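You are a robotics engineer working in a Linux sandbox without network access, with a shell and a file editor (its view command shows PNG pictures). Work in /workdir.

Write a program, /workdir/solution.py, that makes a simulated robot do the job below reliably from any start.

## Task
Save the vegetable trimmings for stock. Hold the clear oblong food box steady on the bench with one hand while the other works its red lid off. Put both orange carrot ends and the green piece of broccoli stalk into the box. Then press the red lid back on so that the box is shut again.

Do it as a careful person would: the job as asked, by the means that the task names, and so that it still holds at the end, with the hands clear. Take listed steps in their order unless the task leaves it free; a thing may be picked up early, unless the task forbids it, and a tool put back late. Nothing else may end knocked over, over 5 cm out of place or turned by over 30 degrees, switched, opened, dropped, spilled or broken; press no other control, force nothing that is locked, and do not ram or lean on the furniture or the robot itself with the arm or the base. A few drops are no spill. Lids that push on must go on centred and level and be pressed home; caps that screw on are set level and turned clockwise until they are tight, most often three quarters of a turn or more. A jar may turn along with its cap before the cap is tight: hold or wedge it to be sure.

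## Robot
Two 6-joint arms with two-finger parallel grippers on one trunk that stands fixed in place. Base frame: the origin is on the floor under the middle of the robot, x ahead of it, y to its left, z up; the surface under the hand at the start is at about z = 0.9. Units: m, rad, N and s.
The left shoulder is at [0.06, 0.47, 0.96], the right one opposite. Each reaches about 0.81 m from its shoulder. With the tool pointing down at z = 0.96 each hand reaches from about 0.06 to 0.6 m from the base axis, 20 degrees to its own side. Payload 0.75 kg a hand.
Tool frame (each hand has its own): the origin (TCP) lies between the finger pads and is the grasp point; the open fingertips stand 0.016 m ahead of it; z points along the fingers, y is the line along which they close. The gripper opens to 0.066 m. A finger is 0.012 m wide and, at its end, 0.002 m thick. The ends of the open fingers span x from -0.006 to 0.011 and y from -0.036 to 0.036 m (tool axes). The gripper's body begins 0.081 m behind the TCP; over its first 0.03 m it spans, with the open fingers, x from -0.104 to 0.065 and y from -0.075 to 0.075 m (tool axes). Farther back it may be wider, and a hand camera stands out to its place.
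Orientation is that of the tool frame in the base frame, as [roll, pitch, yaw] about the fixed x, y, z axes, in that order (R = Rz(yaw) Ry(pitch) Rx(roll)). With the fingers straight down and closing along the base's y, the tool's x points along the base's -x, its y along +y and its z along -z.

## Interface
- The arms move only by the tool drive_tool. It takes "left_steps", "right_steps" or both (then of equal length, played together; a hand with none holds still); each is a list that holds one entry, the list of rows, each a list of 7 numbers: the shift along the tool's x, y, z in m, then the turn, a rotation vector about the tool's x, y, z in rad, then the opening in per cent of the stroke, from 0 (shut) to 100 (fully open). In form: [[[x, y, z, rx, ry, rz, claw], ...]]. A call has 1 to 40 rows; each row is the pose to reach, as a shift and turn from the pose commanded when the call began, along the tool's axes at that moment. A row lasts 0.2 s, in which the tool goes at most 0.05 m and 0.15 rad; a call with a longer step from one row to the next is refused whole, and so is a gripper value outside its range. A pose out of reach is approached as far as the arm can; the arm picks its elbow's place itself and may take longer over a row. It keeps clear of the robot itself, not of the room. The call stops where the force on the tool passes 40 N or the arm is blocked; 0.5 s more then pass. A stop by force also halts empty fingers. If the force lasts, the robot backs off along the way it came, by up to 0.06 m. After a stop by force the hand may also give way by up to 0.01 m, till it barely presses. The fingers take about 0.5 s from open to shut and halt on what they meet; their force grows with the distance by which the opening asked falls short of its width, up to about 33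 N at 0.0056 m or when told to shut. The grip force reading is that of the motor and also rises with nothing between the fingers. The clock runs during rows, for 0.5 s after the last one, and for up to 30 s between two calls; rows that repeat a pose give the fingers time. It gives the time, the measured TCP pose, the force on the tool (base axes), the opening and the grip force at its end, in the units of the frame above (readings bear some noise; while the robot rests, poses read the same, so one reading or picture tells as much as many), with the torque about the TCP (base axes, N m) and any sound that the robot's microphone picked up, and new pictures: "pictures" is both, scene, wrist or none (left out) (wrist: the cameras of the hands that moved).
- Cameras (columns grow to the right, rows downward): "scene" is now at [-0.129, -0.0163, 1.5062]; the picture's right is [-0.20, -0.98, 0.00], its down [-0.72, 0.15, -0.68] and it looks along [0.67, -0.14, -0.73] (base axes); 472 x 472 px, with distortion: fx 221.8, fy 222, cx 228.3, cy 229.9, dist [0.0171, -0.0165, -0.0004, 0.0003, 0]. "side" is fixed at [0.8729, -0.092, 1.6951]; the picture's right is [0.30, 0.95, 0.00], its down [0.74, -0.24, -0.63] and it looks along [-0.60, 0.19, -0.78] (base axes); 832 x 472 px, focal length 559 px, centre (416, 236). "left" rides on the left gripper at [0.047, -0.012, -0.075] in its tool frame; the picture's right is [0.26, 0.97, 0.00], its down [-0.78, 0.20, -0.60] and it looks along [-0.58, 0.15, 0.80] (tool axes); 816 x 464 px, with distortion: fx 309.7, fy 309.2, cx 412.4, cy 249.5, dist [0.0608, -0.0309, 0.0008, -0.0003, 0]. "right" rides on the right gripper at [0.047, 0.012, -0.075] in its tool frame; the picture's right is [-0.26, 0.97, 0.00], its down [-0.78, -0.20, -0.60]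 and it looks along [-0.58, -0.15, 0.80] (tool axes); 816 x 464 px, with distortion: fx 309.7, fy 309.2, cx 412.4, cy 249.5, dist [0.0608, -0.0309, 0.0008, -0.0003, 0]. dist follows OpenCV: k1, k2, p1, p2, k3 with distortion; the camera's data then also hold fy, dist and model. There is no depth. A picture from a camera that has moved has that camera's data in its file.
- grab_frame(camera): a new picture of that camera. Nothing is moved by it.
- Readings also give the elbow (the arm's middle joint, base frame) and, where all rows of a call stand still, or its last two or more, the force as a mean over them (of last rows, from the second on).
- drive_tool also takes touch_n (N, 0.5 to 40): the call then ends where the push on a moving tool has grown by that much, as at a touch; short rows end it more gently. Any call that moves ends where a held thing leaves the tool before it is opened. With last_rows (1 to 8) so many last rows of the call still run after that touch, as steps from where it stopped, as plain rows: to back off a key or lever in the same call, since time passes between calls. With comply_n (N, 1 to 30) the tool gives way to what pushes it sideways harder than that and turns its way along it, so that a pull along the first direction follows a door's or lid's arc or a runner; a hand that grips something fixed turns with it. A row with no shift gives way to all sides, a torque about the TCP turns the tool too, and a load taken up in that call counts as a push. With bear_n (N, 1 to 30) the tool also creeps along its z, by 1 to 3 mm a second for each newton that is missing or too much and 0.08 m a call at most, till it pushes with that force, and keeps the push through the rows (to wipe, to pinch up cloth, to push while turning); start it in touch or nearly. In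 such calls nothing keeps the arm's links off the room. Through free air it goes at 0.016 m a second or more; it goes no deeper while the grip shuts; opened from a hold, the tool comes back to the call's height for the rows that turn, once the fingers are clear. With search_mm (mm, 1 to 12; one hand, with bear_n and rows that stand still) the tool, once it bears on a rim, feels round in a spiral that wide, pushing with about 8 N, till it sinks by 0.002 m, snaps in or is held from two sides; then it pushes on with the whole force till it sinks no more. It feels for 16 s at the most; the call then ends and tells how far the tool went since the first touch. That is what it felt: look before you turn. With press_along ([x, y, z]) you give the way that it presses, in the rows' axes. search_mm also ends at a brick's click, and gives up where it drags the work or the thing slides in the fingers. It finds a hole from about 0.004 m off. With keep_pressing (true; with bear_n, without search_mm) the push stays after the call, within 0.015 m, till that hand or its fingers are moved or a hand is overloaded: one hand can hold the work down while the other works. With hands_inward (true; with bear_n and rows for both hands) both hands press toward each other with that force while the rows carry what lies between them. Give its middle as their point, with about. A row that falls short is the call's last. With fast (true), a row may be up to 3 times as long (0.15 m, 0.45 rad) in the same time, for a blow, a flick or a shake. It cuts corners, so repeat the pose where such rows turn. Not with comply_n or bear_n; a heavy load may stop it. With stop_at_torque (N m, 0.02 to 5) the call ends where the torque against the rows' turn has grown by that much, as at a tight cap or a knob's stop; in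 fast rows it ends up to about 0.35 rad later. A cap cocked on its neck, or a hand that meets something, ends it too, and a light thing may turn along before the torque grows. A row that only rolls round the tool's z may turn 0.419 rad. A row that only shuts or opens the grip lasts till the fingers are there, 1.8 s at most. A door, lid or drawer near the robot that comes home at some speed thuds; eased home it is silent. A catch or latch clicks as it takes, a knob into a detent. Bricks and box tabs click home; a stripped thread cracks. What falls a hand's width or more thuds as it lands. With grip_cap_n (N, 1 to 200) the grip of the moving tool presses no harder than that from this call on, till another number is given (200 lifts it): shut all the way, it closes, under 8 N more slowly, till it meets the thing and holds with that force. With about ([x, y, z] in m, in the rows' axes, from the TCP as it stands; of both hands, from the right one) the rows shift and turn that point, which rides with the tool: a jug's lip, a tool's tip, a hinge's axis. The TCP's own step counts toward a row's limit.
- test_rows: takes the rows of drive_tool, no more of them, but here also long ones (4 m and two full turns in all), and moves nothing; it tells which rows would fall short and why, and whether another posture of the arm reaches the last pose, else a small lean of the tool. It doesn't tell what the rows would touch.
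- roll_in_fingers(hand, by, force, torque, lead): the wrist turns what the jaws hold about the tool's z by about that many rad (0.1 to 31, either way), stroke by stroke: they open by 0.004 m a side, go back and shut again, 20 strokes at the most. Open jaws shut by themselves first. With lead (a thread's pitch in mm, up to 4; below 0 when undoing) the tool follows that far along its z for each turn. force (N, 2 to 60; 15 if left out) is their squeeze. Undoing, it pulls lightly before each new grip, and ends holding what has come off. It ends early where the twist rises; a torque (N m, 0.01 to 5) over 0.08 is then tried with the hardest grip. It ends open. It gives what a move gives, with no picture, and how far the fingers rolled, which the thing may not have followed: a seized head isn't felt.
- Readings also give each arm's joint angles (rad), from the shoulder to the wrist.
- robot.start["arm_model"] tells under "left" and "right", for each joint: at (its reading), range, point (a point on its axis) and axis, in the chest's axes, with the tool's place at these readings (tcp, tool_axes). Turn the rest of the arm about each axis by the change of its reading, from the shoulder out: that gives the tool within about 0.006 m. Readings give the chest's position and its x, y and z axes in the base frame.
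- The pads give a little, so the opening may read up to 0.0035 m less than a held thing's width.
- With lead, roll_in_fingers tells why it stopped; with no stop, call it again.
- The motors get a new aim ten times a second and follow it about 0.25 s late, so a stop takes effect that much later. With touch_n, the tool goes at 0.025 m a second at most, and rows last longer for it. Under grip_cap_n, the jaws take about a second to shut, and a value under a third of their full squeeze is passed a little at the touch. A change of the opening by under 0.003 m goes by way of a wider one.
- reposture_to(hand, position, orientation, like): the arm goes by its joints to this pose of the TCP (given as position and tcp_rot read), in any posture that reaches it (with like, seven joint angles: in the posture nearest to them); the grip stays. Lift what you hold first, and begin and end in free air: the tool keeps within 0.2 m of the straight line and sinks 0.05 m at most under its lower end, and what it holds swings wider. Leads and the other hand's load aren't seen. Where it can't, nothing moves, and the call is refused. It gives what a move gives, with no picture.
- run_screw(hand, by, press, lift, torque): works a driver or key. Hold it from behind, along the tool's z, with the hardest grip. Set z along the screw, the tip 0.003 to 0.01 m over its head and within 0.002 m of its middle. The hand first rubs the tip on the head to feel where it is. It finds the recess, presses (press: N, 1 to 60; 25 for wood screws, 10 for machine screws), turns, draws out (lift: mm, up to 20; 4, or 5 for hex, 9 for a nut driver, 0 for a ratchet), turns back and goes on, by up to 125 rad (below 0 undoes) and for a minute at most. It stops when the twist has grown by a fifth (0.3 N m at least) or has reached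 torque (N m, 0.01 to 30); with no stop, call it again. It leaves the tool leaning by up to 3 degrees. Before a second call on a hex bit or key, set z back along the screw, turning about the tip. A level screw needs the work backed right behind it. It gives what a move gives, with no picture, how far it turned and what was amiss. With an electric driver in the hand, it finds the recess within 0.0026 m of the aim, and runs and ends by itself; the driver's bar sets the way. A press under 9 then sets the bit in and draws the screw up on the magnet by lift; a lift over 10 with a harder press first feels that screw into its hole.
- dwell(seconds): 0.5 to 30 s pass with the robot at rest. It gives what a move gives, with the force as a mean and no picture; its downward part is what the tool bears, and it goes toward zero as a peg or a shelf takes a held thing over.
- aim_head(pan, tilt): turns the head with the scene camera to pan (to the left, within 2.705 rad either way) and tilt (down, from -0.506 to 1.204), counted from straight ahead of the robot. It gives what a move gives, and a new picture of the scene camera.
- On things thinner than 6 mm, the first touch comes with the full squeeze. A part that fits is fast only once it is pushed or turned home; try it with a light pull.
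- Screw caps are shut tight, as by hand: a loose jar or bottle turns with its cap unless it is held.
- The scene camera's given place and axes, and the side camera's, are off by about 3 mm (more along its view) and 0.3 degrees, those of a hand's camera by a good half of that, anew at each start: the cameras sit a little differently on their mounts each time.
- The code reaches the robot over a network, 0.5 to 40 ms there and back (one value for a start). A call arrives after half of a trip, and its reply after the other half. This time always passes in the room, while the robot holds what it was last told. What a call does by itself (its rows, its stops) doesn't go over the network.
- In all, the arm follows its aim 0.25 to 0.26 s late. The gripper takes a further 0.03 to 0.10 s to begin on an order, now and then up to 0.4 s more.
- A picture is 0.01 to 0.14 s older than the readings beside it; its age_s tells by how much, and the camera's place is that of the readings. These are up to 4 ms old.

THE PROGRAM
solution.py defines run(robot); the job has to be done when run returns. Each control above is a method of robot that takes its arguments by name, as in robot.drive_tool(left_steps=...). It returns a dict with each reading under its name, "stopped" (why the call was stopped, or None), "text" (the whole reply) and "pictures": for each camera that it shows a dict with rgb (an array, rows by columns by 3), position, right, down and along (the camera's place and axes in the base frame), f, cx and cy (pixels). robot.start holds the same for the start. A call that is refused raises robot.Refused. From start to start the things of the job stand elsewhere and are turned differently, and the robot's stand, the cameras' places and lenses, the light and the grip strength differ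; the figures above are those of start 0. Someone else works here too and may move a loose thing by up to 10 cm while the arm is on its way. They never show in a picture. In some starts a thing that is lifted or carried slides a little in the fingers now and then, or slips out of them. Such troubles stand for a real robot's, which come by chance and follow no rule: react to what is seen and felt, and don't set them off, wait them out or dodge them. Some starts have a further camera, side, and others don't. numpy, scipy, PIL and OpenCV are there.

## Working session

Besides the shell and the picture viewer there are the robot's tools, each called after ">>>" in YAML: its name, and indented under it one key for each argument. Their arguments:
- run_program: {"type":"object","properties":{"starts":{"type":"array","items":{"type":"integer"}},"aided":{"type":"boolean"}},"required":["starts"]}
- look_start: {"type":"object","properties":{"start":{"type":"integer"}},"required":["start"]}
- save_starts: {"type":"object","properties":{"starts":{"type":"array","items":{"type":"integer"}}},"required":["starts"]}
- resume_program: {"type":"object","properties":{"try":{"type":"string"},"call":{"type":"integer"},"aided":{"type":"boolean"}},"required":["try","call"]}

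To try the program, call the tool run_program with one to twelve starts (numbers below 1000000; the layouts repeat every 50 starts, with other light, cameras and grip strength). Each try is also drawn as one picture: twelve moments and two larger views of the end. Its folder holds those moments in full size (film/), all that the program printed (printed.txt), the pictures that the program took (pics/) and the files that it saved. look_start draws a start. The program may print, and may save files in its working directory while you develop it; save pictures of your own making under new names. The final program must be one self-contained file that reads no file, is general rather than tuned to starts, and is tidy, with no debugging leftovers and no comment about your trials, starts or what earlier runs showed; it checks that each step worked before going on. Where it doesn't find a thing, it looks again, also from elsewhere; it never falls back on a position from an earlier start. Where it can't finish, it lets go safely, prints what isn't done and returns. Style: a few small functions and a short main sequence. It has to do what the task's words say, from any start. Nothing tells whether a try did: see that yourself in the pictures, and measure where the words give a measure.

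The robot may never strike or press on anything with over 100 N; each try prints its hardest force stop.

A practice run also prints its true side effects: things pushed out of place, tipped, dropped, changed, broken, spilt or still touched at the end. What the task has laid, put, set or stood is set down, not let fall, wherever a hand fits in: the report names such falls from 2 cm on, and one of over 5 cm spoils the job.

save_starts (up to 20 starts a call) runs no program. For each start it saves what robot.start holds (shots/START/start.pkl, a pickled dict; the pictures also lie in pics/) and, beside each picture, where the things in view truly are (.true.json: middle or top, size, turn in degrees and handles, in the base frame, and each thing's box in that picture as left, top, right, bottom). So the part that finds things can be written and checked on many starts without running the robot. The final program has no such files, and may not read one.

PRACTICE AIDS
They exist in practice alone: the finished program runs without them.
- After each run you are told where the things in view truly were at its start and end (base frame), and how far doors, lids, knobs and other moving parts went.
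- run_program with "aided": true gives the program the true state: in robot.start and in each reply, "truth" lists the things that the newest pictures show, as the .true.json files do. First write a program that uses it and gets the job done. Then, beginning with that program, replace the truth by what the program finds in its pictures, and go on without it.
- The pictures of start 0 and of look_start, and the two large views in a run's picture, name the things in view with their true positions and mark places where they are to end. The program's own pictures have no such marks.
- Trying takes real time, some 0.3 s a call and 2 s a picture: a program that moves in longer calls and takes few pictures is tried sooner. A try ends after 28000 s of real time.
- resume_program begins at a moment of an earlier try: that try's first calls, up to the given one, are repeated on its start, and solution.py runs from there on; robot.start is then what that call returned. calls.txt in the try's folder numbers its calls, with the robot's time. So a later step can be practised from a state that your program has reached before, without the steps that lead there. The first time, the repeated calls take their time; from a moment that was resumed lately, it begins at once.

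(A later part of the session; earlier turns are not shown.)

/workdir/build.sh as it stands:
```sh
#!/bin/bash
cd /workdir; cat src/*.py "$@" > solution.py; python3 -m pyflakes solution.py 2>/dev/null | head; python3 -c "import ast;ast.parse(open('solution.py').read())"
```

>>> run_program:
  starts: [270,214,364,370,352,354,355,358,362,365,369,374]
  aided: true

```text
start 270: the program ran to its end; ended at 367 s after 258 calls; force stops 0; side effects: none; picture: runs/057_start270/film.png
truly, at the start (base frame, m): food box middle [0.31, -0.117, 0.93], turned -90.0 degrees; carrot end middle [0.447, -0.168, 0.908], turned 124.0 degrees; broccoli stalk middle [0.383, 0.161, 0.909], turned -160.0 degrees; carrot end middle [0.391, 0.017, 0.908], turned 112.0 degrees; lid middle [0.31, -0.117, 0.959], turned -90.0 degrees; coffee mug middle [0.53, -0.407, 0.947], turned 110.0 degrees; dirty plate middle [0.625, 0.103, 0.912], turned -90.0 degrees; sponge middle [0.535, 0.323, 0.916]
truly, at the end (base frame, m): food box middle [0.318, -0.127, 0.93], turned -89.0 degrees; carrot end middle [0.314, -0.089, 0.912], turned 94.0 degrees; broccoli stalk middle [0.307, -0.132, 0.913], turned 89.0 degrees; carrot end middle [0.309, -0.17, 0.912], turned 62.0 degrees; coffee mug middle [0.53, -0.407, 0.947], turned 110.0 degrees; worn scouring pad middle [0.55, 0.5, 0.905]; sponge middle [0.535, 0.323, 0.916]; lid middle [0.318, -0.127, 0.959], turned -89.0 degrees; saucepan lid middle [0.682, -0.428, 1.015], turned 115.0 degrees; saucepan middle [0.647, -0.353, 0.949], turned 115.0 degrees
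truly, parts that move: dial turns from 0 (shut) to 355 (open) degrees: 0 at the start, 0 to 0 on the way, 0 at the end; top drawer slides from 0 (shut) to 420 (open) mm: 0 at the start, 0 to 0 on the way, 0 at the end; left cupboard door turns from 0 (shut) to 95 (open) degrees: 0 at the start, 0 to 0 on the way, 0 at the end; middle drawer slides from 0 (shut) to 420 (open) mm: 0 at the start, 0 to 0 on the way, 0 at the end
The trimmings are in the box and the box is shut.

start 214: the program ran to its end; ended at 477 s after 333 calls; force stops 0; side effects: none; picture: runs/057_start214/film.png
truly, at the start (base frame, m): food box middle [0.31, -0.084, 0.93], turned -90.0 degrees; carrot end middle [0.463, -0.039, 0.908], turned -162.0 degrees; broccoli stalk middle [0.292, 0.15, 0.909], turned 117.0 degrees; carrot end middle [0.352, 0.171, 0.908], turned -67.0 degrees; lid middle [0.31, -0.084, 0.959], turned -90.0 degrees; dirty plate middle [0.625, 0.136, 0.912], turned -90.0 degrees; sponge middle [0.535, 0.356, 0.916]; coffee mug middle [0.53, -0.374, 0.947], turned 110.0 degrees
truly, at the end (base frame, m): food box middle [0.318, -0.097, 0.93], turned -90.0 degrees; carrot end middle [0.304, -0.05, 0.912], turned 154.0 degrees; broccoli stalk middle [0.308, -0.097, 0.913], turned 90.0 degrees; carrot end middle [0.306, -0.142, 0.912], turned -115.0 degrees; coffee mug middle [0.53, -0.374, 0.947], turned 110.0 degrees; sponge middle [0.535, 0.356, 0.916]; worn scouring pad middle [0.55, 0.55, 0.905]; lid middle [0.318, -0.097, 0.959], turned -89.0 degrees; saucepan lid middle [0.682, -0.394, 1.015], turned 115.0 degrees; top drawer middle [0.393, 0.362, 0.741], slid to 0.0 (shut 0.0, open 0.42); sauce plate middle [0.615, -0.619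, 0.914], turned -90.0 degrees
truly, parts that move: top drawer slides from 0 (shut) to 420 (open) mm: 0 at the start, 0 to 0 on the way, 0 at the end; dial turns from 0 (shut) to 355 (open) degrees: 0 at the start, 0 to 0 on the way, 0 at the end; left cupboard door turns from 0 (shut) to 95 (open) degrees: 0 at the start, 0 to 0 on the way, 0 at the end; middle drawer slides from 0 (shut) to 420 (open) mm: 0 at the start, 0 to 0 on the way, 0 at the end
fill_box: the broccoli stalk is not where it was
shut_box: a move was stopped in row 2 (right hand): the held thing left the tool; the commanded pose is now the measured one
The trimmings are in the box and the box is shut.

start 364: the program ran to its end; ended at 373 s after 261 calls; force stops 0; side effects: none; picture: runs/057_start364/film.png
truly, at the start (base frame, m): food box middle [0.31, -0.084, 0.93], turned -90.0 degrees; carrot end middle [0.463, -0.039, 0.908], turned -162.0 degrees; broccoli stalk middle [0.292, 0.15, 0.909], turned 117.0 degrees; carrot end middle [0.352, 0.171, 0.908], turned -67.0 degrees; lid middle [0.31, -0.084, 0.959], turned -90.0 degrees; dirty plate middle [0.625, 0.136, 0.912], turned -90.0 degrees; sponge middle [0.535, 0.356, 0.916]; coffee mug middle [0.53, -0.374, 0.947], turned 110.0 degrees
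truly, at the end (base frame, m): food box middle [0.319, -0.09, 0.93], turned -89.0 degrees; carrot end middle [0.313, -0.052, 0.912], turned 154.0 degrees; broccoli stalk middle [0.309, -0.093, 0.913], turned 90.0 degrees; carrot end middle [0.309, -0.135, 0.912], turned -114.0 degrees; coffee mug middle [0.53, -0.374, 0.947], turned 110.0 degrees; sponge middle [0.535, 0.356, 0.916]; worn scouring pad middle [0.55, 0.55, 0.905]; lid middle [0.319, -0.09, 0.959], turned -89.0 degrees; saucepan lid middle [0.682, -0.394, 1.015], turned 115.0 degrees; sauce plate middle [0.615, -0.619, 0.914], turned -90.0 degrees; top drawer middle [0.393, 0.362, 0.741], slid to 0.0 (shut 0.0, open 0.42)
truly, parts that move: top drawer slides from 0 (shut) to 420 (open) mm: 0 at the start, 0 to 0 on the way, 0 at the end; dial turns from 0 (shut) to 355 (open) degrees: 0 at the start, 0 to 0 on the way, 0 at the end; left cupboard door turns from 0 (shut) to 95 (open) degrees: 0 at the start, 0 to 0 on the way, 0 at the end; middle drawer slides from 0 (shut) to 420 (open) mm: 0 at the start, 0 to 0 on the way, 0 at the end
The trimmings are in the box and the box is shut.

start 370: the program ran to its end; ended at 375 s after 260 calls; force stops 0; side effects: none; picture: runs/057_start370/film.png
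truly, at the start (base frame, m): food box middle [0.31, -0.117, 0.93], turned -90.0 degrees; carrot end middle [0.447, -0.168, 0.908], turned 124.0 degrees; broccoli stalk middle [0.383, 0.161, 0.909], turned -160.0 degrees; carrot end middle [0.391, 0.017, 0.908], turned 112.0 degrees; lid middle [0.31, -0.117, 0.959], turned -90.0 degrees; coffee mug middle [0.53, -0.407, 0.947], turned 110.0 degrees; dirty plate middle [0.625, 0.103, 0.912], turned -90.0 degrees; sponge middle [0.535, 0.323, 0.916]
truly, at the end (base frame, m): food box middle [0.317, -0.125, 0.93], turned -90.0 degrees; carrot end middle [0.315, -0.086, 0.912], turned 79.0 degrees; broccoli stalk middle [0.303, -0.13, 0.913], turned 87.0 degrees; carrot end middle [0.306, -0.176, 0.912], turned 60.0 degrees; coffee mug middle [0.53, -0.407, 0.947], turned 110.0 degrees; worn scouring pad middle [0.55, 0.5, 0.905]; sponge middle [0.535, 0.323, 0.916]; lid middle [0.317, -0.125, 0.959], turned -90.0 degrees; saucepan lid middle [0.682, -0.428, 1.015], turned 115.0 degrees; saucepan middle [0.647, -0.353, 0.949], turned 115.0 degrees; sauce plate middle [0.615, -0.652, 0.914], turned -90.0 degrees
truly, parts that move: dial turns from 0 (shut) to 355 (open) degrees: 0 at the start, 0 to 0 on the way, 0 at the end; top drawer slides from 0 (shut) to 420 (open) mm: 0 at the start, 0 to 0 on the way, 0 at the end; left cupboard door turns from 0 (shut) to 95 (open) degrees: 0 at the start, 0 to 0 on the way, 0 at the end; middle drawer slides from 0 (shut) to 420 (open) mm: 0 at the start, 0 to 0 on the way, 0 at the end
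The trimmings are in the box and the box is shut.

start 352: the program ran to its end; ended at 325 s after 231 calls; force stops 0; side effects: none; picture: runs/057_start352/film.png
truly, at the start (base frame, m): food box middle [0.31, -0.251, 0.93], turned -90.0 degrees; carrot end middle [0.444, -0.256, 0.908], turned 0.0 degrees; broccoli stalk middle [0.266, -0.058, 0.909], turned -111.0 degrees; carrot end middle [0.507, -0.222, 0.908], turned -153.0 degrees; lid middle [0.31, -0.251, 0.959], turned -90.0 degrees; worn scouring pad middle [0.55, 0.4, 0.905]; coffee mug middle [0.53, -0.541, 0.947], turned 110.0 degrees; sponge middle [0.535, 0.189, 0.916]
truly, at the end (base frame, m): food box middle [0.318, -0.263, 0.93], turned -90.0 degrees; carrot end middle [0.314, -0.226, 0.912], turned -29.0 degrees; broccoli stalk middle [0.315, -0.264, 0.913], turned 180.0 degrees; carrot end middle [0.314, -0.299, 0.912], turned 177.0 degrees; lid middle [0.318, -0.263, 0.959], turned -90.0 degrees; coffee mug middle [0.53, -0.541, 0.947], turned 110.0 degrees; worn scouring pad middle [0.55, 0.4, 0.905]; saucepan lid middle [0.682, -0.562, 1.015], turned 115.0 degrees; sponge middle [0.535, 0.189, 0.916]; saucepan middle [0.647, -0.487, 0.949], turned 115.0 degrees
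truly, parts that move: dial turns from 0 (shut) to 355 (open) degrees: 0 at the start, 0 to 0 on the way, 0 at the end; top drawer slides from 0 (shut) to 420 (open) mm: 0 at the start, 0 to 0 on the way, 0 at the end; middle drawer slides from 0 (shut) to 420 (open) mm: 0 at the start, 0 to 0 on the way, 0 at the end; left cupboard door turns from 0 (shut) to 95 (open) degrees: 0 at the start, 0 to 0 on the way, 0 at the end
The trimmings are in the box and the box is shut.

start 354: the program ran to its end; ended at 352 s after 242 calls; force stops 0; side effects: none; picture: runs/057_start354/film.png
truly, at the start (base frame, m): food box middle [0.36, -0.124, 0.93], turned -90.0 degrees; carrot end middle [0.574, -0.11, 0.908], turned 153.0 degrees; broccoli stalk middle [0.499, 0.1, 0.909], turned -18.0 degrees; carrot end middle [0.421, 0.086, 0.908], turned -92.0 degrees; lid middle [0.36, -0.124, 0.959], turned -90.0 degrees; worn scouring pad middle [0.6, 0.5, 0.905]; sponge middle [0.585, 0.316, 0.916]
truly, at the end (base frame, m): food box middle [0.362, -0.129, 0.93], turned -91.0 degrees; carrot end middle [0.351, -0.166, 0.912], turned 119.0 degrees; broccoli stalk middle [0.355, -0.127, 0.913], turned -1.0 degrees; carrot end middle [0.348, -0.092, 0.912], turned -134.0 degrees; coffee mug middle [0.58, -0.414, 0.947], turned 110.0 degrees; lid middle [0.362, -0.129, 0.959], turned -90.0 degrees; worn scouring pad middle [0.6, 0.5, 0.905]; sponge middle [0.585, 0.316, 0.916]
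truly, parts that move: dial turns from 0 (shut) to 355 (open) degrees: 0 at the start, 0 to 0 on the way, 0 at the end; top drawer slides from 0 (shut) to 420 (open) mm: 0 at the start, 0 to 0 on the way, 0 at the end; left cupboard door turns from 0 (shut) to 95 (open) degrees: 0 at the start, 0 to 0 on the way, 0 at the end; middle drawer slides from 0 (shut) to 420 (open) mm: 0 at the start, 0 to 0 on the way, 0 at the end
The trimmings are in the box and the box is shut.

start 355: the program ran to its end; ended at 332 s after 234 calls; force stops 0; side effects: none; picture: runs/057_start355/film.png
truly, at the start (base frame, m): food box middle [0.31, -0.183, 0.93], turned -90.0 degrees; carrot end middle [0.476, -0.167, 0.908], turned -33.0 degrees; broccoli stalk middle [0.399, 0.079, 0.909], turned -65.0 degrees; carrot end middle [0.376, -0.052, 0.908], turned 65.0 degrees; lid middle [0.31, -0.183, 0.959], turned -90.0 degrees; worn scouring pad middle [0.55, 0.45, 0.905]; sponge middle [0.535, 0.257, 0.916]; coffee mug middle [0.53, -0.473, 0.947], turned 110.0 degrees
truly, at the end (base frame, m): food box middle [0.323, -0.191, 0.93], turned -88.0 degrees; carrot end middle [0.317, -0.148, 0.912], turned -78.0 degrees; broccoli stalk middle [0.329, -0.194, 0.913], turned 89.0 degrees; carrot end middle [0.316, -0.237, 0.912], turned 21.0 degrees; coffee mug middle [0.53, -0.473, 0.947], turned 110.0 degrees; lid middle [0.323, -0.191, 0.959], turned -88.0 degrees; worn scouring pad middle [0.55, 0.45, 0.905]; sponge middle [0.535, 0.257, 0.916]; saucepan lid middle [0.682, -0.493, 1.015], turned 115.0 degrees; saucepan middle [0.647, -0.418, 0.949], turned 115.0 degrees
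truly, parts that move: dial turns from 0 (shut) to 355 (open) degrees: 0 at the start, 0 to 0 on the way, 0 at the end; top drawer slides from 0 (shut) to 420 (open) mm: 0 at the start, 0 to 0 on the way, 0 at the end; left cupboard door turns from 0 (shut) to 95 (open) degrees: 0 at the start, 0 to 0 on the way, 0 at the end; middle drawer slides from 0 (shut) to 420 (open) mm: 0 at the start, 0 to 0 on the way, 0 at the end
The trimmings are in the box and the box is shut.

start 358: the program ran to its end; ended at 288 s after 204 calls; force stops 0; side effects: none; picture: runs/057_start358/film.png
truly, at the start (base frame, m): food box middle [0.36, -0.15, 0.93], turned -90.0 degrees; carrot end middle [0.486, -0.149, 0.908], turned 33.0 degrees; broccoli stalk middle [0.492, -0.034, 0.909], turned 172.0 degrees; carrot end middle [0.459, 0.053, 0.908], turned 52.0 degrees; lid middle [0.36, -0.15, 0.959], turned -90.0 degrees; worn scouring pad middle [0.6, 0.5, 0.905]; sponge middle [0.585, 0.29, 0.916]; coffee mug middle [0.58, -0.44, 0.947], turned 110.0 degrees
truly, at the end (base frame, m): food box middle [0.368, -0.163, 0.93], turned -90.0 degrees; carrot end middle [0.366, -0.115, 0.912], turned 5.0 degrees; broccoli stalk middle [0.357, -0.162, 0.913], turned 90.0 degrees; carrot end middle [0.354, -0.206, 0.912], turned 17.0 degrees; coffee mug middle [0.58, -0.44, 0.947], turned 110.0 degrees; lid middle [0.368, -0.163, 0.959], turned -90.0 degrees; worn scouring pad middle [0.6, 0.5, 0.905]; sponge middle [0.585, 0.29, 0.916]
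truly, parts that move: dial turns from 0 (shut) to 355 (open) degrees: 0 at the start, 0 to 0 on the way, 0 at the end; top drawer slides from 0 (shut) to 420 (open) mm: 0 at the start, 0 to 0 on the way, 0 at the end; left cupboard door turns from 0 (shut) to 95 (open) degrees: 0 at the start, 0 to 0 on the way, 0 at the end
The trimmings are in the box and the box is shut.

start 362: the program ran to its end; ended at 428 s after 294 calls; force stops 0; side effects: none; picture: runs/057_start362/film.png
truly, at the start (base frame, m): food box middle [0.46, -0.143, 0.93], turned -90.0 degrees; carrot end middle [0.575, -0.183, 0.908], turned 50.0 degrees; broccoli stalk middle [0.414, 0.006, 0.909], turned 170.0 degrees; carrot end middle [0.497, 0.097, 0.908], turned -72.0 degrees; lid middle [0.46, -0.143, 0.959], turned -90.0 degrees
truly, at the end (base frame, m): food box middle [0.461, -0.166, 0.93], turned -91.0 degrees; carrot end middle [0.457, -0.126, 0.912], turned 40.0 degrees; broccoli stalk middle [0.458, -0.188, 0.913], turned -91.0 degrees; carrot end middle [0.452, -0.15, 0.92], turned -129.0 degrees; lid middle [0.461, -0.166, 0.959], turned -91.0 degrees
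truly, parts that move: dial turns from 0 (shut) to 355 (open) degrees: 0 at the start, 0 to 0 on the way, 0 at the end; top drawer slides from 0 (shut) to 420 (open) mm: 0 at the start, 0 to 0 on the way, 0 at the end; left cupboard door turns from 0 (shut) to 95 (open) degrees: 0 at the start, 0 to 0 on the way, 0 at the end; middle drawer slides from 0 (shut) to 420 (open) mm: 0 at the start, 0 to 0 on the way, 0 at the end
fill_box: the broccoli stalk is not where it was
The trimmings are in the box and the box is shut.

start 365: the program ran to its end; ended at 378 s after 260 calls; force stops 0; side effects: none; picture: runs/057_start365/film.png
truly, at the start (base frame, m): food box middle [0.41, -0.176, 0.93], turned -90.0 degrees; carrot end middle [0.499, -0.104, 0.908], turned -153.0 degrees; broccoli stalk middle [0.419, 0.11, 0.909], turned 136.0 degrees; carrot end middle [0.497, 0.066, 0.908], turned -43.0 degrees; lid middle [0.41, -0.176, 0.959], turned -90.0 degrees; worn scouring pad middle [0.65, 0.45, 0.905]
truly, at the end (base frame, m): food box middle [0.42, -0.188, 0.93], turned -91.0 degrees; carrot end middle [0.416, -0.148, 0.912], turned -168.0 degrees; broccoli stalk middle [0.41, -0.189, 0.913], turned 88.0 degrees; carrot end middle [0.409, -0.228, 0.912], turned -89.0 degrees; lid middle [0.42, -0.188, 0.959], turned -91.0 degrees; coffee mug middle [0.63, -0.466, 0.947], turned 110.0 degrees
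truly, parts that move: dial turns from 0 (shut) to 355 (open) degrees: 0 at the start, 0 to 0 on the way, 0 at the end; top drawer slides from 0 (shut) to 420 (open) mm: 0 at the start, 0 to 0 on the way, 0 at the end; left cupboard door turns from 0 (shut) to 95 (open) degrees: 0 at the start, 0 to 0 on the way, 0 at the end; middle drawer slides from 0 (shut) to 420 (open) mm: 0 at the start, 0 to 0 on the way, 0 at the end
The trimmings are in the box and the box is shut.

start 369: the program ran to its end; ended at 320 s after 229 calls; force stops 0; side effects: none; picture: runs/057_start369/film.png
truly, at the start (base frame, m): food box middle [0.31, -0.196, 0.93], turned -90.0 degrees; carrot end middle [0.477, -0.189, 0.908], turned 64.0 degrees; broccoli stalk middle [0.288, 0.075, 0.909], turned 68.0 degrees; carrot end middle [0.42, 0.027, 0.908], turned -162.0 degrees; lid middle [0.31, -0.196, 0.959], turned -90.0 degrees; worn scouring pad middle [0.55, 0.45, 0.905]; coffee mug middle [0.53, -0.486, 0.947], turned 110.0 degrees; sponge middle [0.535, 0.244, 0.916]
truly, at the end (base frame, m): food box middle [0.324, -0.207, 0.93], turned -91.0 degrees; carrot end middle [0.321, -0.172, 0.912], turned 28.0 degrees; broccoli stalk middle [0.313, -0.208, 0.913], turned 0.0 degrees; carrot end middle [0.313, -0.242, 0.912], turned 134.0 degrees; lid middle [0.324, -0.207, 0.959], turned -91.0 degrees; coffee mug middle [0.53, -0.486, 0.947], turned 110.0 degrees; worn scouring pad middle [0.55, 0.45, 0.905]; sponge middle [0.535, 0.244, 0.916]; saucepan lid middle [0.682, -0.506, 1.015], turned 115.0 degrees; saucepan middle [0.647, -0.431, 0.949], turned 115.0 degrees
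truly, parts that move: dial turns from 0 (shut) to 355 (open) degrees: 0 at the start, 0 to 0 on the way, 0 at the end; top drawer slides from 0 (shut) to 420 (open) mm: 0 at the start, 0 to 0 on the way, 0 at the end; left cupboard door turns from 0 (shut) to 95 (open) degrees: 0 at the start, 0 to 0 on the way, 0 at the end; middle drawer slides from 0 (shut) to 420 (open) mm: 0 at the start, 0 to 0 on the way, 0 at the end
shut_box: the lid has slipped out
let_go: a move was stopped in row 1 (right hand): the held thing left the tool; the commanded pose is now the measured one
The trimmings are in the box and the box is shut.

start 374: the program ran to its end; ended at 323 s after 230 calls; force stops 0; side effects: none; picture: runs/057_start374/film.png
truly, at the start (base frame, m): food box middle [0.31, -0.198, 0.93], turned -90.0 degrees; carrot end middle [0.487, -0.201, 0.908], turned 24.0 degrees; broccoli stalk middle [0.268, -0.012, 0.909], turned -111.0 degrees; carrot end middle [0.353, 0.066, 0.908], turned 15.0 degrees; lid middle [0.31, -0.198, 0.959], turned -90.0 degrees; worn scouring pad middle [0.55, 0.45, 0.905]; sponge middle [0.535, 0.242, 0.916]; coffee mug middle [0.53, -0.488, 0.947], turned 110.0 degrees
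truly, at the end (base frame, m): food box middle [0.316, -0.209, 0.93], turned -90.0 degrees; carrot end middle [0.311, -0.173, 0.912], turned -6.0 degrees; broccoli stalk middle [0.305, -0.209, 0.913], turned -180.0 degrees; carrot end middle [0.304, -0.246, 0.912], turned -77.0 degrees; lid middle [0.316, -0.209, 0.959], turned -90.0 degrees; coffee mug middle [0.53, -0.488, 0.947], turned 110.0 degrees; worn scouring pad middle [0.55, 0.45, 0.905]; sponge middle [0.535, 0.242, 0.916]; saucepan lid middle [0.682, -0.509, 1.015], turned 115.0 degrees; saucepan middle [0.647, -0.434, 0.949], turned 115.0 degrees
truly, parts that move: dial turns from 0 (shut) to 355 (open) degrees: 0 at the start, 0 to 0 on the way, 0 at the end; top drawer slides from 0 (shut) to 420 (open) mm: 0 at the start, 0 to 0 on the way, 0 at the end; middle drawer slides from 0 (shut) to 420 (open) mm: 0 at the start, 0 to 0 on the way, 0 at the end; left cupboard door turns from 0 (shut) to 95 (open) degrees: 0 at the start, 0 to 0 on the way, 0 at the end
The trimmings are in the box and the box is shut.
```

```bash
cd /workdir; python3 t35.py 'runs/057_*' | cut -c1-200; for r in 214 369; do echo == $r; grep -n "TROUBLE.*\(slipped\|left the tool\)" -B12 -A12 runs/057_start$r/log.txt | cut -c1-210; done
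```

```text
runs/057_start214 early
057_start214 true-seen xy [-2.8 -3.4] z -2.0 boxz -0.7 yaw -2.3 zoff [ 1.3 -0.6  0.6  1.6  1.7 -0.9 -0.3]   lid [299 -79 997] y-90 t9 
057_start270 true-seen xy [-2.6  2. ] z -1.6 boxz -0.4 yaw -0.5 zoff [ 0.3 -0.1  0.2  0.8  0.2  0.5  1.1]   lid [ 302 -108 1003] y-90 t9 
057_start352 true-seen xy [-2.8  1.1] z -1.5 boxz -0.7 yaw 0.6 zoff [ 0.2 -0.4  0.7  2.1  2.5  0.6  0.7]   lid [ 304 -250 1004] y-91 t8 
057_start354 true-seen xy [-2.1 -0.1] z -1.7 boxz -0.2 yaw 0.7 zoff [-1.3 -0.2  1.6  2.5  3.9  0.  -0.4]   lid [ 345 -112 1003] y-91 t8 
057_start355 true-seen xy [-1.4  1.1] z -2.7 boxz -1.0 yaw 1.2 zoff [ 0.1 -0.2 -0.3  0.6  3.1 -0.   0.7]   lid [ 301 -176 1001] y-88 t9 
057_start358 true-seen xy [-2.9  1.2] z -1.0 boxz 0.3 yaw -0.7 zoff [ 1.1 -0.9  0.4  1.1  1.3 -0.6  0.2]   lid [ 354 -144 1003] y-91 t9 
057_start362 true-seen xy [-0.4 -0.1] z -1.5 boxz -1.3 yaw 0.5 zoff [ 1.3 -0.5 -0.9 -0.2  0.9 -1.5 -0.2]   lid [ 452 -145 1007] y-92 t8 
057_start364 true-seen xy [-2.8  1.6] z -2.1 boxz -0.7 yaw -0.7 zoff [ 3.1 -0.7  0.6  1.8  1.6  1.   0.3]   lid [ 301  -72 1000] y-90 t9 
057_start365 true-seen xy [-1.3  1.6] z -0.1 boxz -1.7 yaw -0.3 zoff [ 0.3  0.2  1.7  3.2  2.6  0.5 -0.3]   lid [ 406 -171 1005] y-91 t8 
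runs/057_start369 early
057_start369 true-seen xy [-1.   1.4] z -1.2 boxz -1.2 yaw 0.3 zoff [-0.2  0.2  0.4  1.   0.5  0.7  1.1]   lid [ 306 -191 1002] y-90 t8 
057_start370 true-seen xy [-2.5  0.6] z -0.9 boxz -0.8 yaw -0.3 zoff [ 0.6  0.4 -0.5  0.4  1.2 -0.2 -0.4]   lid [ 301 -107 1003] y-89 t8 
057_start374 true-seen xy [-2.3  0.2] z -1.0 boxz -0.2 yaw -0.1 zoff [-0.1  0.5  1.8  2.3  2.   0.4  0.4]   lid [ 302 -197 1005] y-91 t9 
== 214
317-      = fit_lid [ 322.5 -308.1  926.6] y-89.5 t1.8 
318-      [267] go right [ 274. -277.  938.] off [ 0.1  1.3 -0. ] [-0.2 -0.2  0.4] q [2.45 0.5  0.76 1.71] w 0.03
319-      [268] look right
320-      = fit_lid [ 322.  -307.7  926.5] y-89.4 t1.3 
321-      [269] go right [ 277. -269.  922.] off [0.6 0.6 0.2] [ 0.1 -0.1 -0.2] q [2.48 0.52 0.67 1.71] w 0.03
322-      [270] jaws right 0 {'force': 5, 'rows': 8} -> 0.0116 9.1
323-      [271] jaws right 0 {} -> 0.0111 28.1
324-       [273] TRUE foo [310 -90 930] y-89 t0 | car [295 -43 912] y155 t0 | bro [300 -89 913] y90 t0 | car [ 299 -134  912] y-114 t0 | lid [ 325 -307  996] y-90 t12
325-    [273] look right
326-    = fit_lid [ 320.9 -309.7 1012.7] y-90.5 t11.6 
327-    = grip_on_lid [-39.3 -43.2  -1.3] y-178.1 t23.7 
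328-       [274] ** stopped in row 2 (right hand): the held thing left the tool; the commanded pose is now the measured one []
329:    !! TROUBLE a move was stopped in row 2 (right hand): the held thing left the tool; the commanded pose is now the measured one
330-> let_go 
331-  [276] jaws right 0.009 {} -> 0.0081 0.0
332-  [279] jaws left 0.0749 {} -> 0.0659 0.0
333-> shut_box 
334-  > take_loose_lid_off 
335-       [280] TRUE foo [310 -90 930] y-89 t0 | car [295 -43 912] y155 t0 | bro [300 -89 913] y90 t0 | car [ 299 -134  912] y-114 t0 | lid [ 310 -253  918] y-81 t0
336-    = spot_lid [ 312.4 -259.   919.4] y-79.9 t4.7 
337-    [282] look right
338-    = fit_lid [ 305.9 -254.2  926.5] y-80.4 t2.1 
339-  > lay_lid_on 
340-    [284] look right
341-    = fit_box [303.9 -89.  899.3] y-89.3 t0.3 
== 369
204-    > pinch_lid right, [-39.  -44.5  -6. ] y-173.1 t28.9, 0.03
205-      [161] look right
206-      = fit_lid [ 329.4 -433.   927.1] y-89.3 t1.4 
207-      [162] go right [ 276. -412.  957.] off [0.8 0.2 0.9] [-0.  -0.  -0.1] q [2.46 0.55 1.17 1.16] w 0.0299
208-      [163] look right
209-      = fit_lid [ 329.5 -433.1  927. ] y-89.3 t0.7 
210-      [164] go right [ 280. -402.  937.] off [0.9 0.2 0. ] [ 0.2  0.1 -0.1] q [2.51 0.58 1.06 1.14] w 0.0299
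211-      [165] look right
212-      = fit_lid [ 329.5 -432.8  927.7] y-89.2 t0.2 
213-      [166] go right [ 284. -394.  922.] off [0.9 0.2 0.8] [-0.  -0.4  0.4] q [2.55 0.6  0.97 1.13] w 0.0299
214-      [167] jaws right 0 {'force': 5, 'rows': 8} -> 0.012 5.5
215-      [168] jaws right 0 {} -> 0.011 28.5
216:    !! TROUBLE the lid has slipped out
217-> let_go 
218-     [170] ** stopped in row 1 (right hand): the held thing left the tool; the commanded pose is now the measured one []
219:  !! TROUBLE a move was stopped in row 1 (right hand): the held thing left the tool; the commanded pose is now the measured one
220-> let_go 
221-  [172] jaws right 0.009 {} -> 0.008 0.0
222-  [175] jaws left 0.075 {} -> 0.066 0.1
223-> shut_box 
224-  > take_loose_lid_off 
225-       [176] TRUE foo [ 314 -202  930] y-91 t0 | car [ 311 -167  912] y28 t0 | bro [ 303 -202  913] y0 t0 | car [ 303 -236  912] y135 t0 | lid [ 309 -395  918] y-57 t0
226-    = spot_lid [ 304.5 -387.7  935.8] y-56.3 t1.3 
227-    [178] look right
228-    = fit_lid [ 311.  -394.8  926.4] y-56.8 t2.0 
229-  > lay_lid_on 
230-    [180] look right
231-    = fit_box [ 314.4 -200.9  898.8] y-90.7 t0.6 
```

```bash
cd /workdir; ./build.sh; rm -rf src_057; cp -r src src_057; wc -l solution.py; awk 'length>120' solution.py | wc -l; grep -n -i "truth\|open(\|pickle\|debug\|TODO\|start [0-9]" solution.py; grep -n "#" solution.py | cut -c1-170
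```

```text
1251 solution.py
0
19:RIM = 0.061                  # heights over the bench: the open box's rim,
20:LID_SHUT = 0.068             # the lid's top on the box,
21:LID_LYING = 0.027            # and the lid's top on the bench
22:CARRY = BENCH + 0.105        # fingertips this high take a load over the box
24:TIP = np.array([0.0032, 0.0, 0.0166])    # the fingertips, seen from the TCP
46:# ---------------------------------------------------------------------------------- geometry
121:# ------------------------------------------------------------------------------------ shapes
123:Colour = namedtuple("Colour", "hues_deg saturation chroma")     # the least saturation; chroma at its most vivid
228:# ---------------------------------------------------------------------------------- pictures
409:        if kind is CARROT and 1.6 < size < 2.8:     # two that touch
442:    grain = usable * slope ** 2 / (np.abs(slope) ** 2 + 15 ** 2)     # an edge's direction, without its sign
486:# -------------------------------------------------------------------------------------- arms
488:JOINTS = [0, 1, 3, 4, 5, 6]                                      # the readings of the six joints that move
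489:ERROR_SPREAD = np.r_[np.radians([1.5, 1.5, 1.5, 4, 3, 3]), 0.008, 0.008, 0.005]     # joints, then shoulder
513:        self.low[[ELBOW, WRIST]] = 0.9, 0.13      # a straight elbow reads false forces, a straight wrist jerks
554:        self.errors, self.refuge = np.zeros(9), None      # refuge: where its load can be let go
726:        self.home = None     # where the box stood at first
727:        self.stowed = 0      # trimmings in the box, where one may hide another
745:# ----------------------------------------------------------------------------------- looking
748:LID_LOOKOUTS = {     # in the lid's frame
817:        for _ in range(3):     # a new place counts once it has been seen again from right above
892:# ------------------------------------------------------------------------------ the trimmings
894:PLAY = 0.018     # the jaws open this much wider than what they take
921:        for heading, roll in product(headings, (0, 180) if tilt <= 36 else (0,)):     # rolled, a camera hangs low
932:    view = view.without((redness(view.rgb) > 0.15) & (view.hue < 5), 10)      # the lid may cover a part of it
1041:# ------------------------------------------------------------------------------------ the lid
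1044:HOOK = np.array([-0.083, -0.047, -0.017])     # the corner of the lid's skirt that goes over the rim first
1045:HOOK_PATH = (   # its place over the rim's corner in mm; how far the lid's right end and back edge are raised
1046:    (-7, -7, 27, 7, 0), (-7, -7, 14, 7, 0), (-7, -7, 2, 7, 0),     # the left tab comes down beside the box,
1047:    (6, -7, 2, 7, 0), (8, -7, 2, 0, 0),                            # meets it and lets the right tab down;
1048:    (7, -7, -6, 0, 18), (7, 10, -6, 0, 18), (7, 11, -6, 0, 4))     # then the front skirt does the same
1049:# A loose lid stands on its tabs and tips under the inner finger, so the outer one is held lower.
1180:    seen = trimmings_in(rig.view("scene"), rig.box)      # the lid hides the box from the hand's camera
1215:# ------------------------------------------------------------------------------------ the job
1220:        hand.drive([hand.command] * 5)      # fingers that have lost their load get time to shut
```

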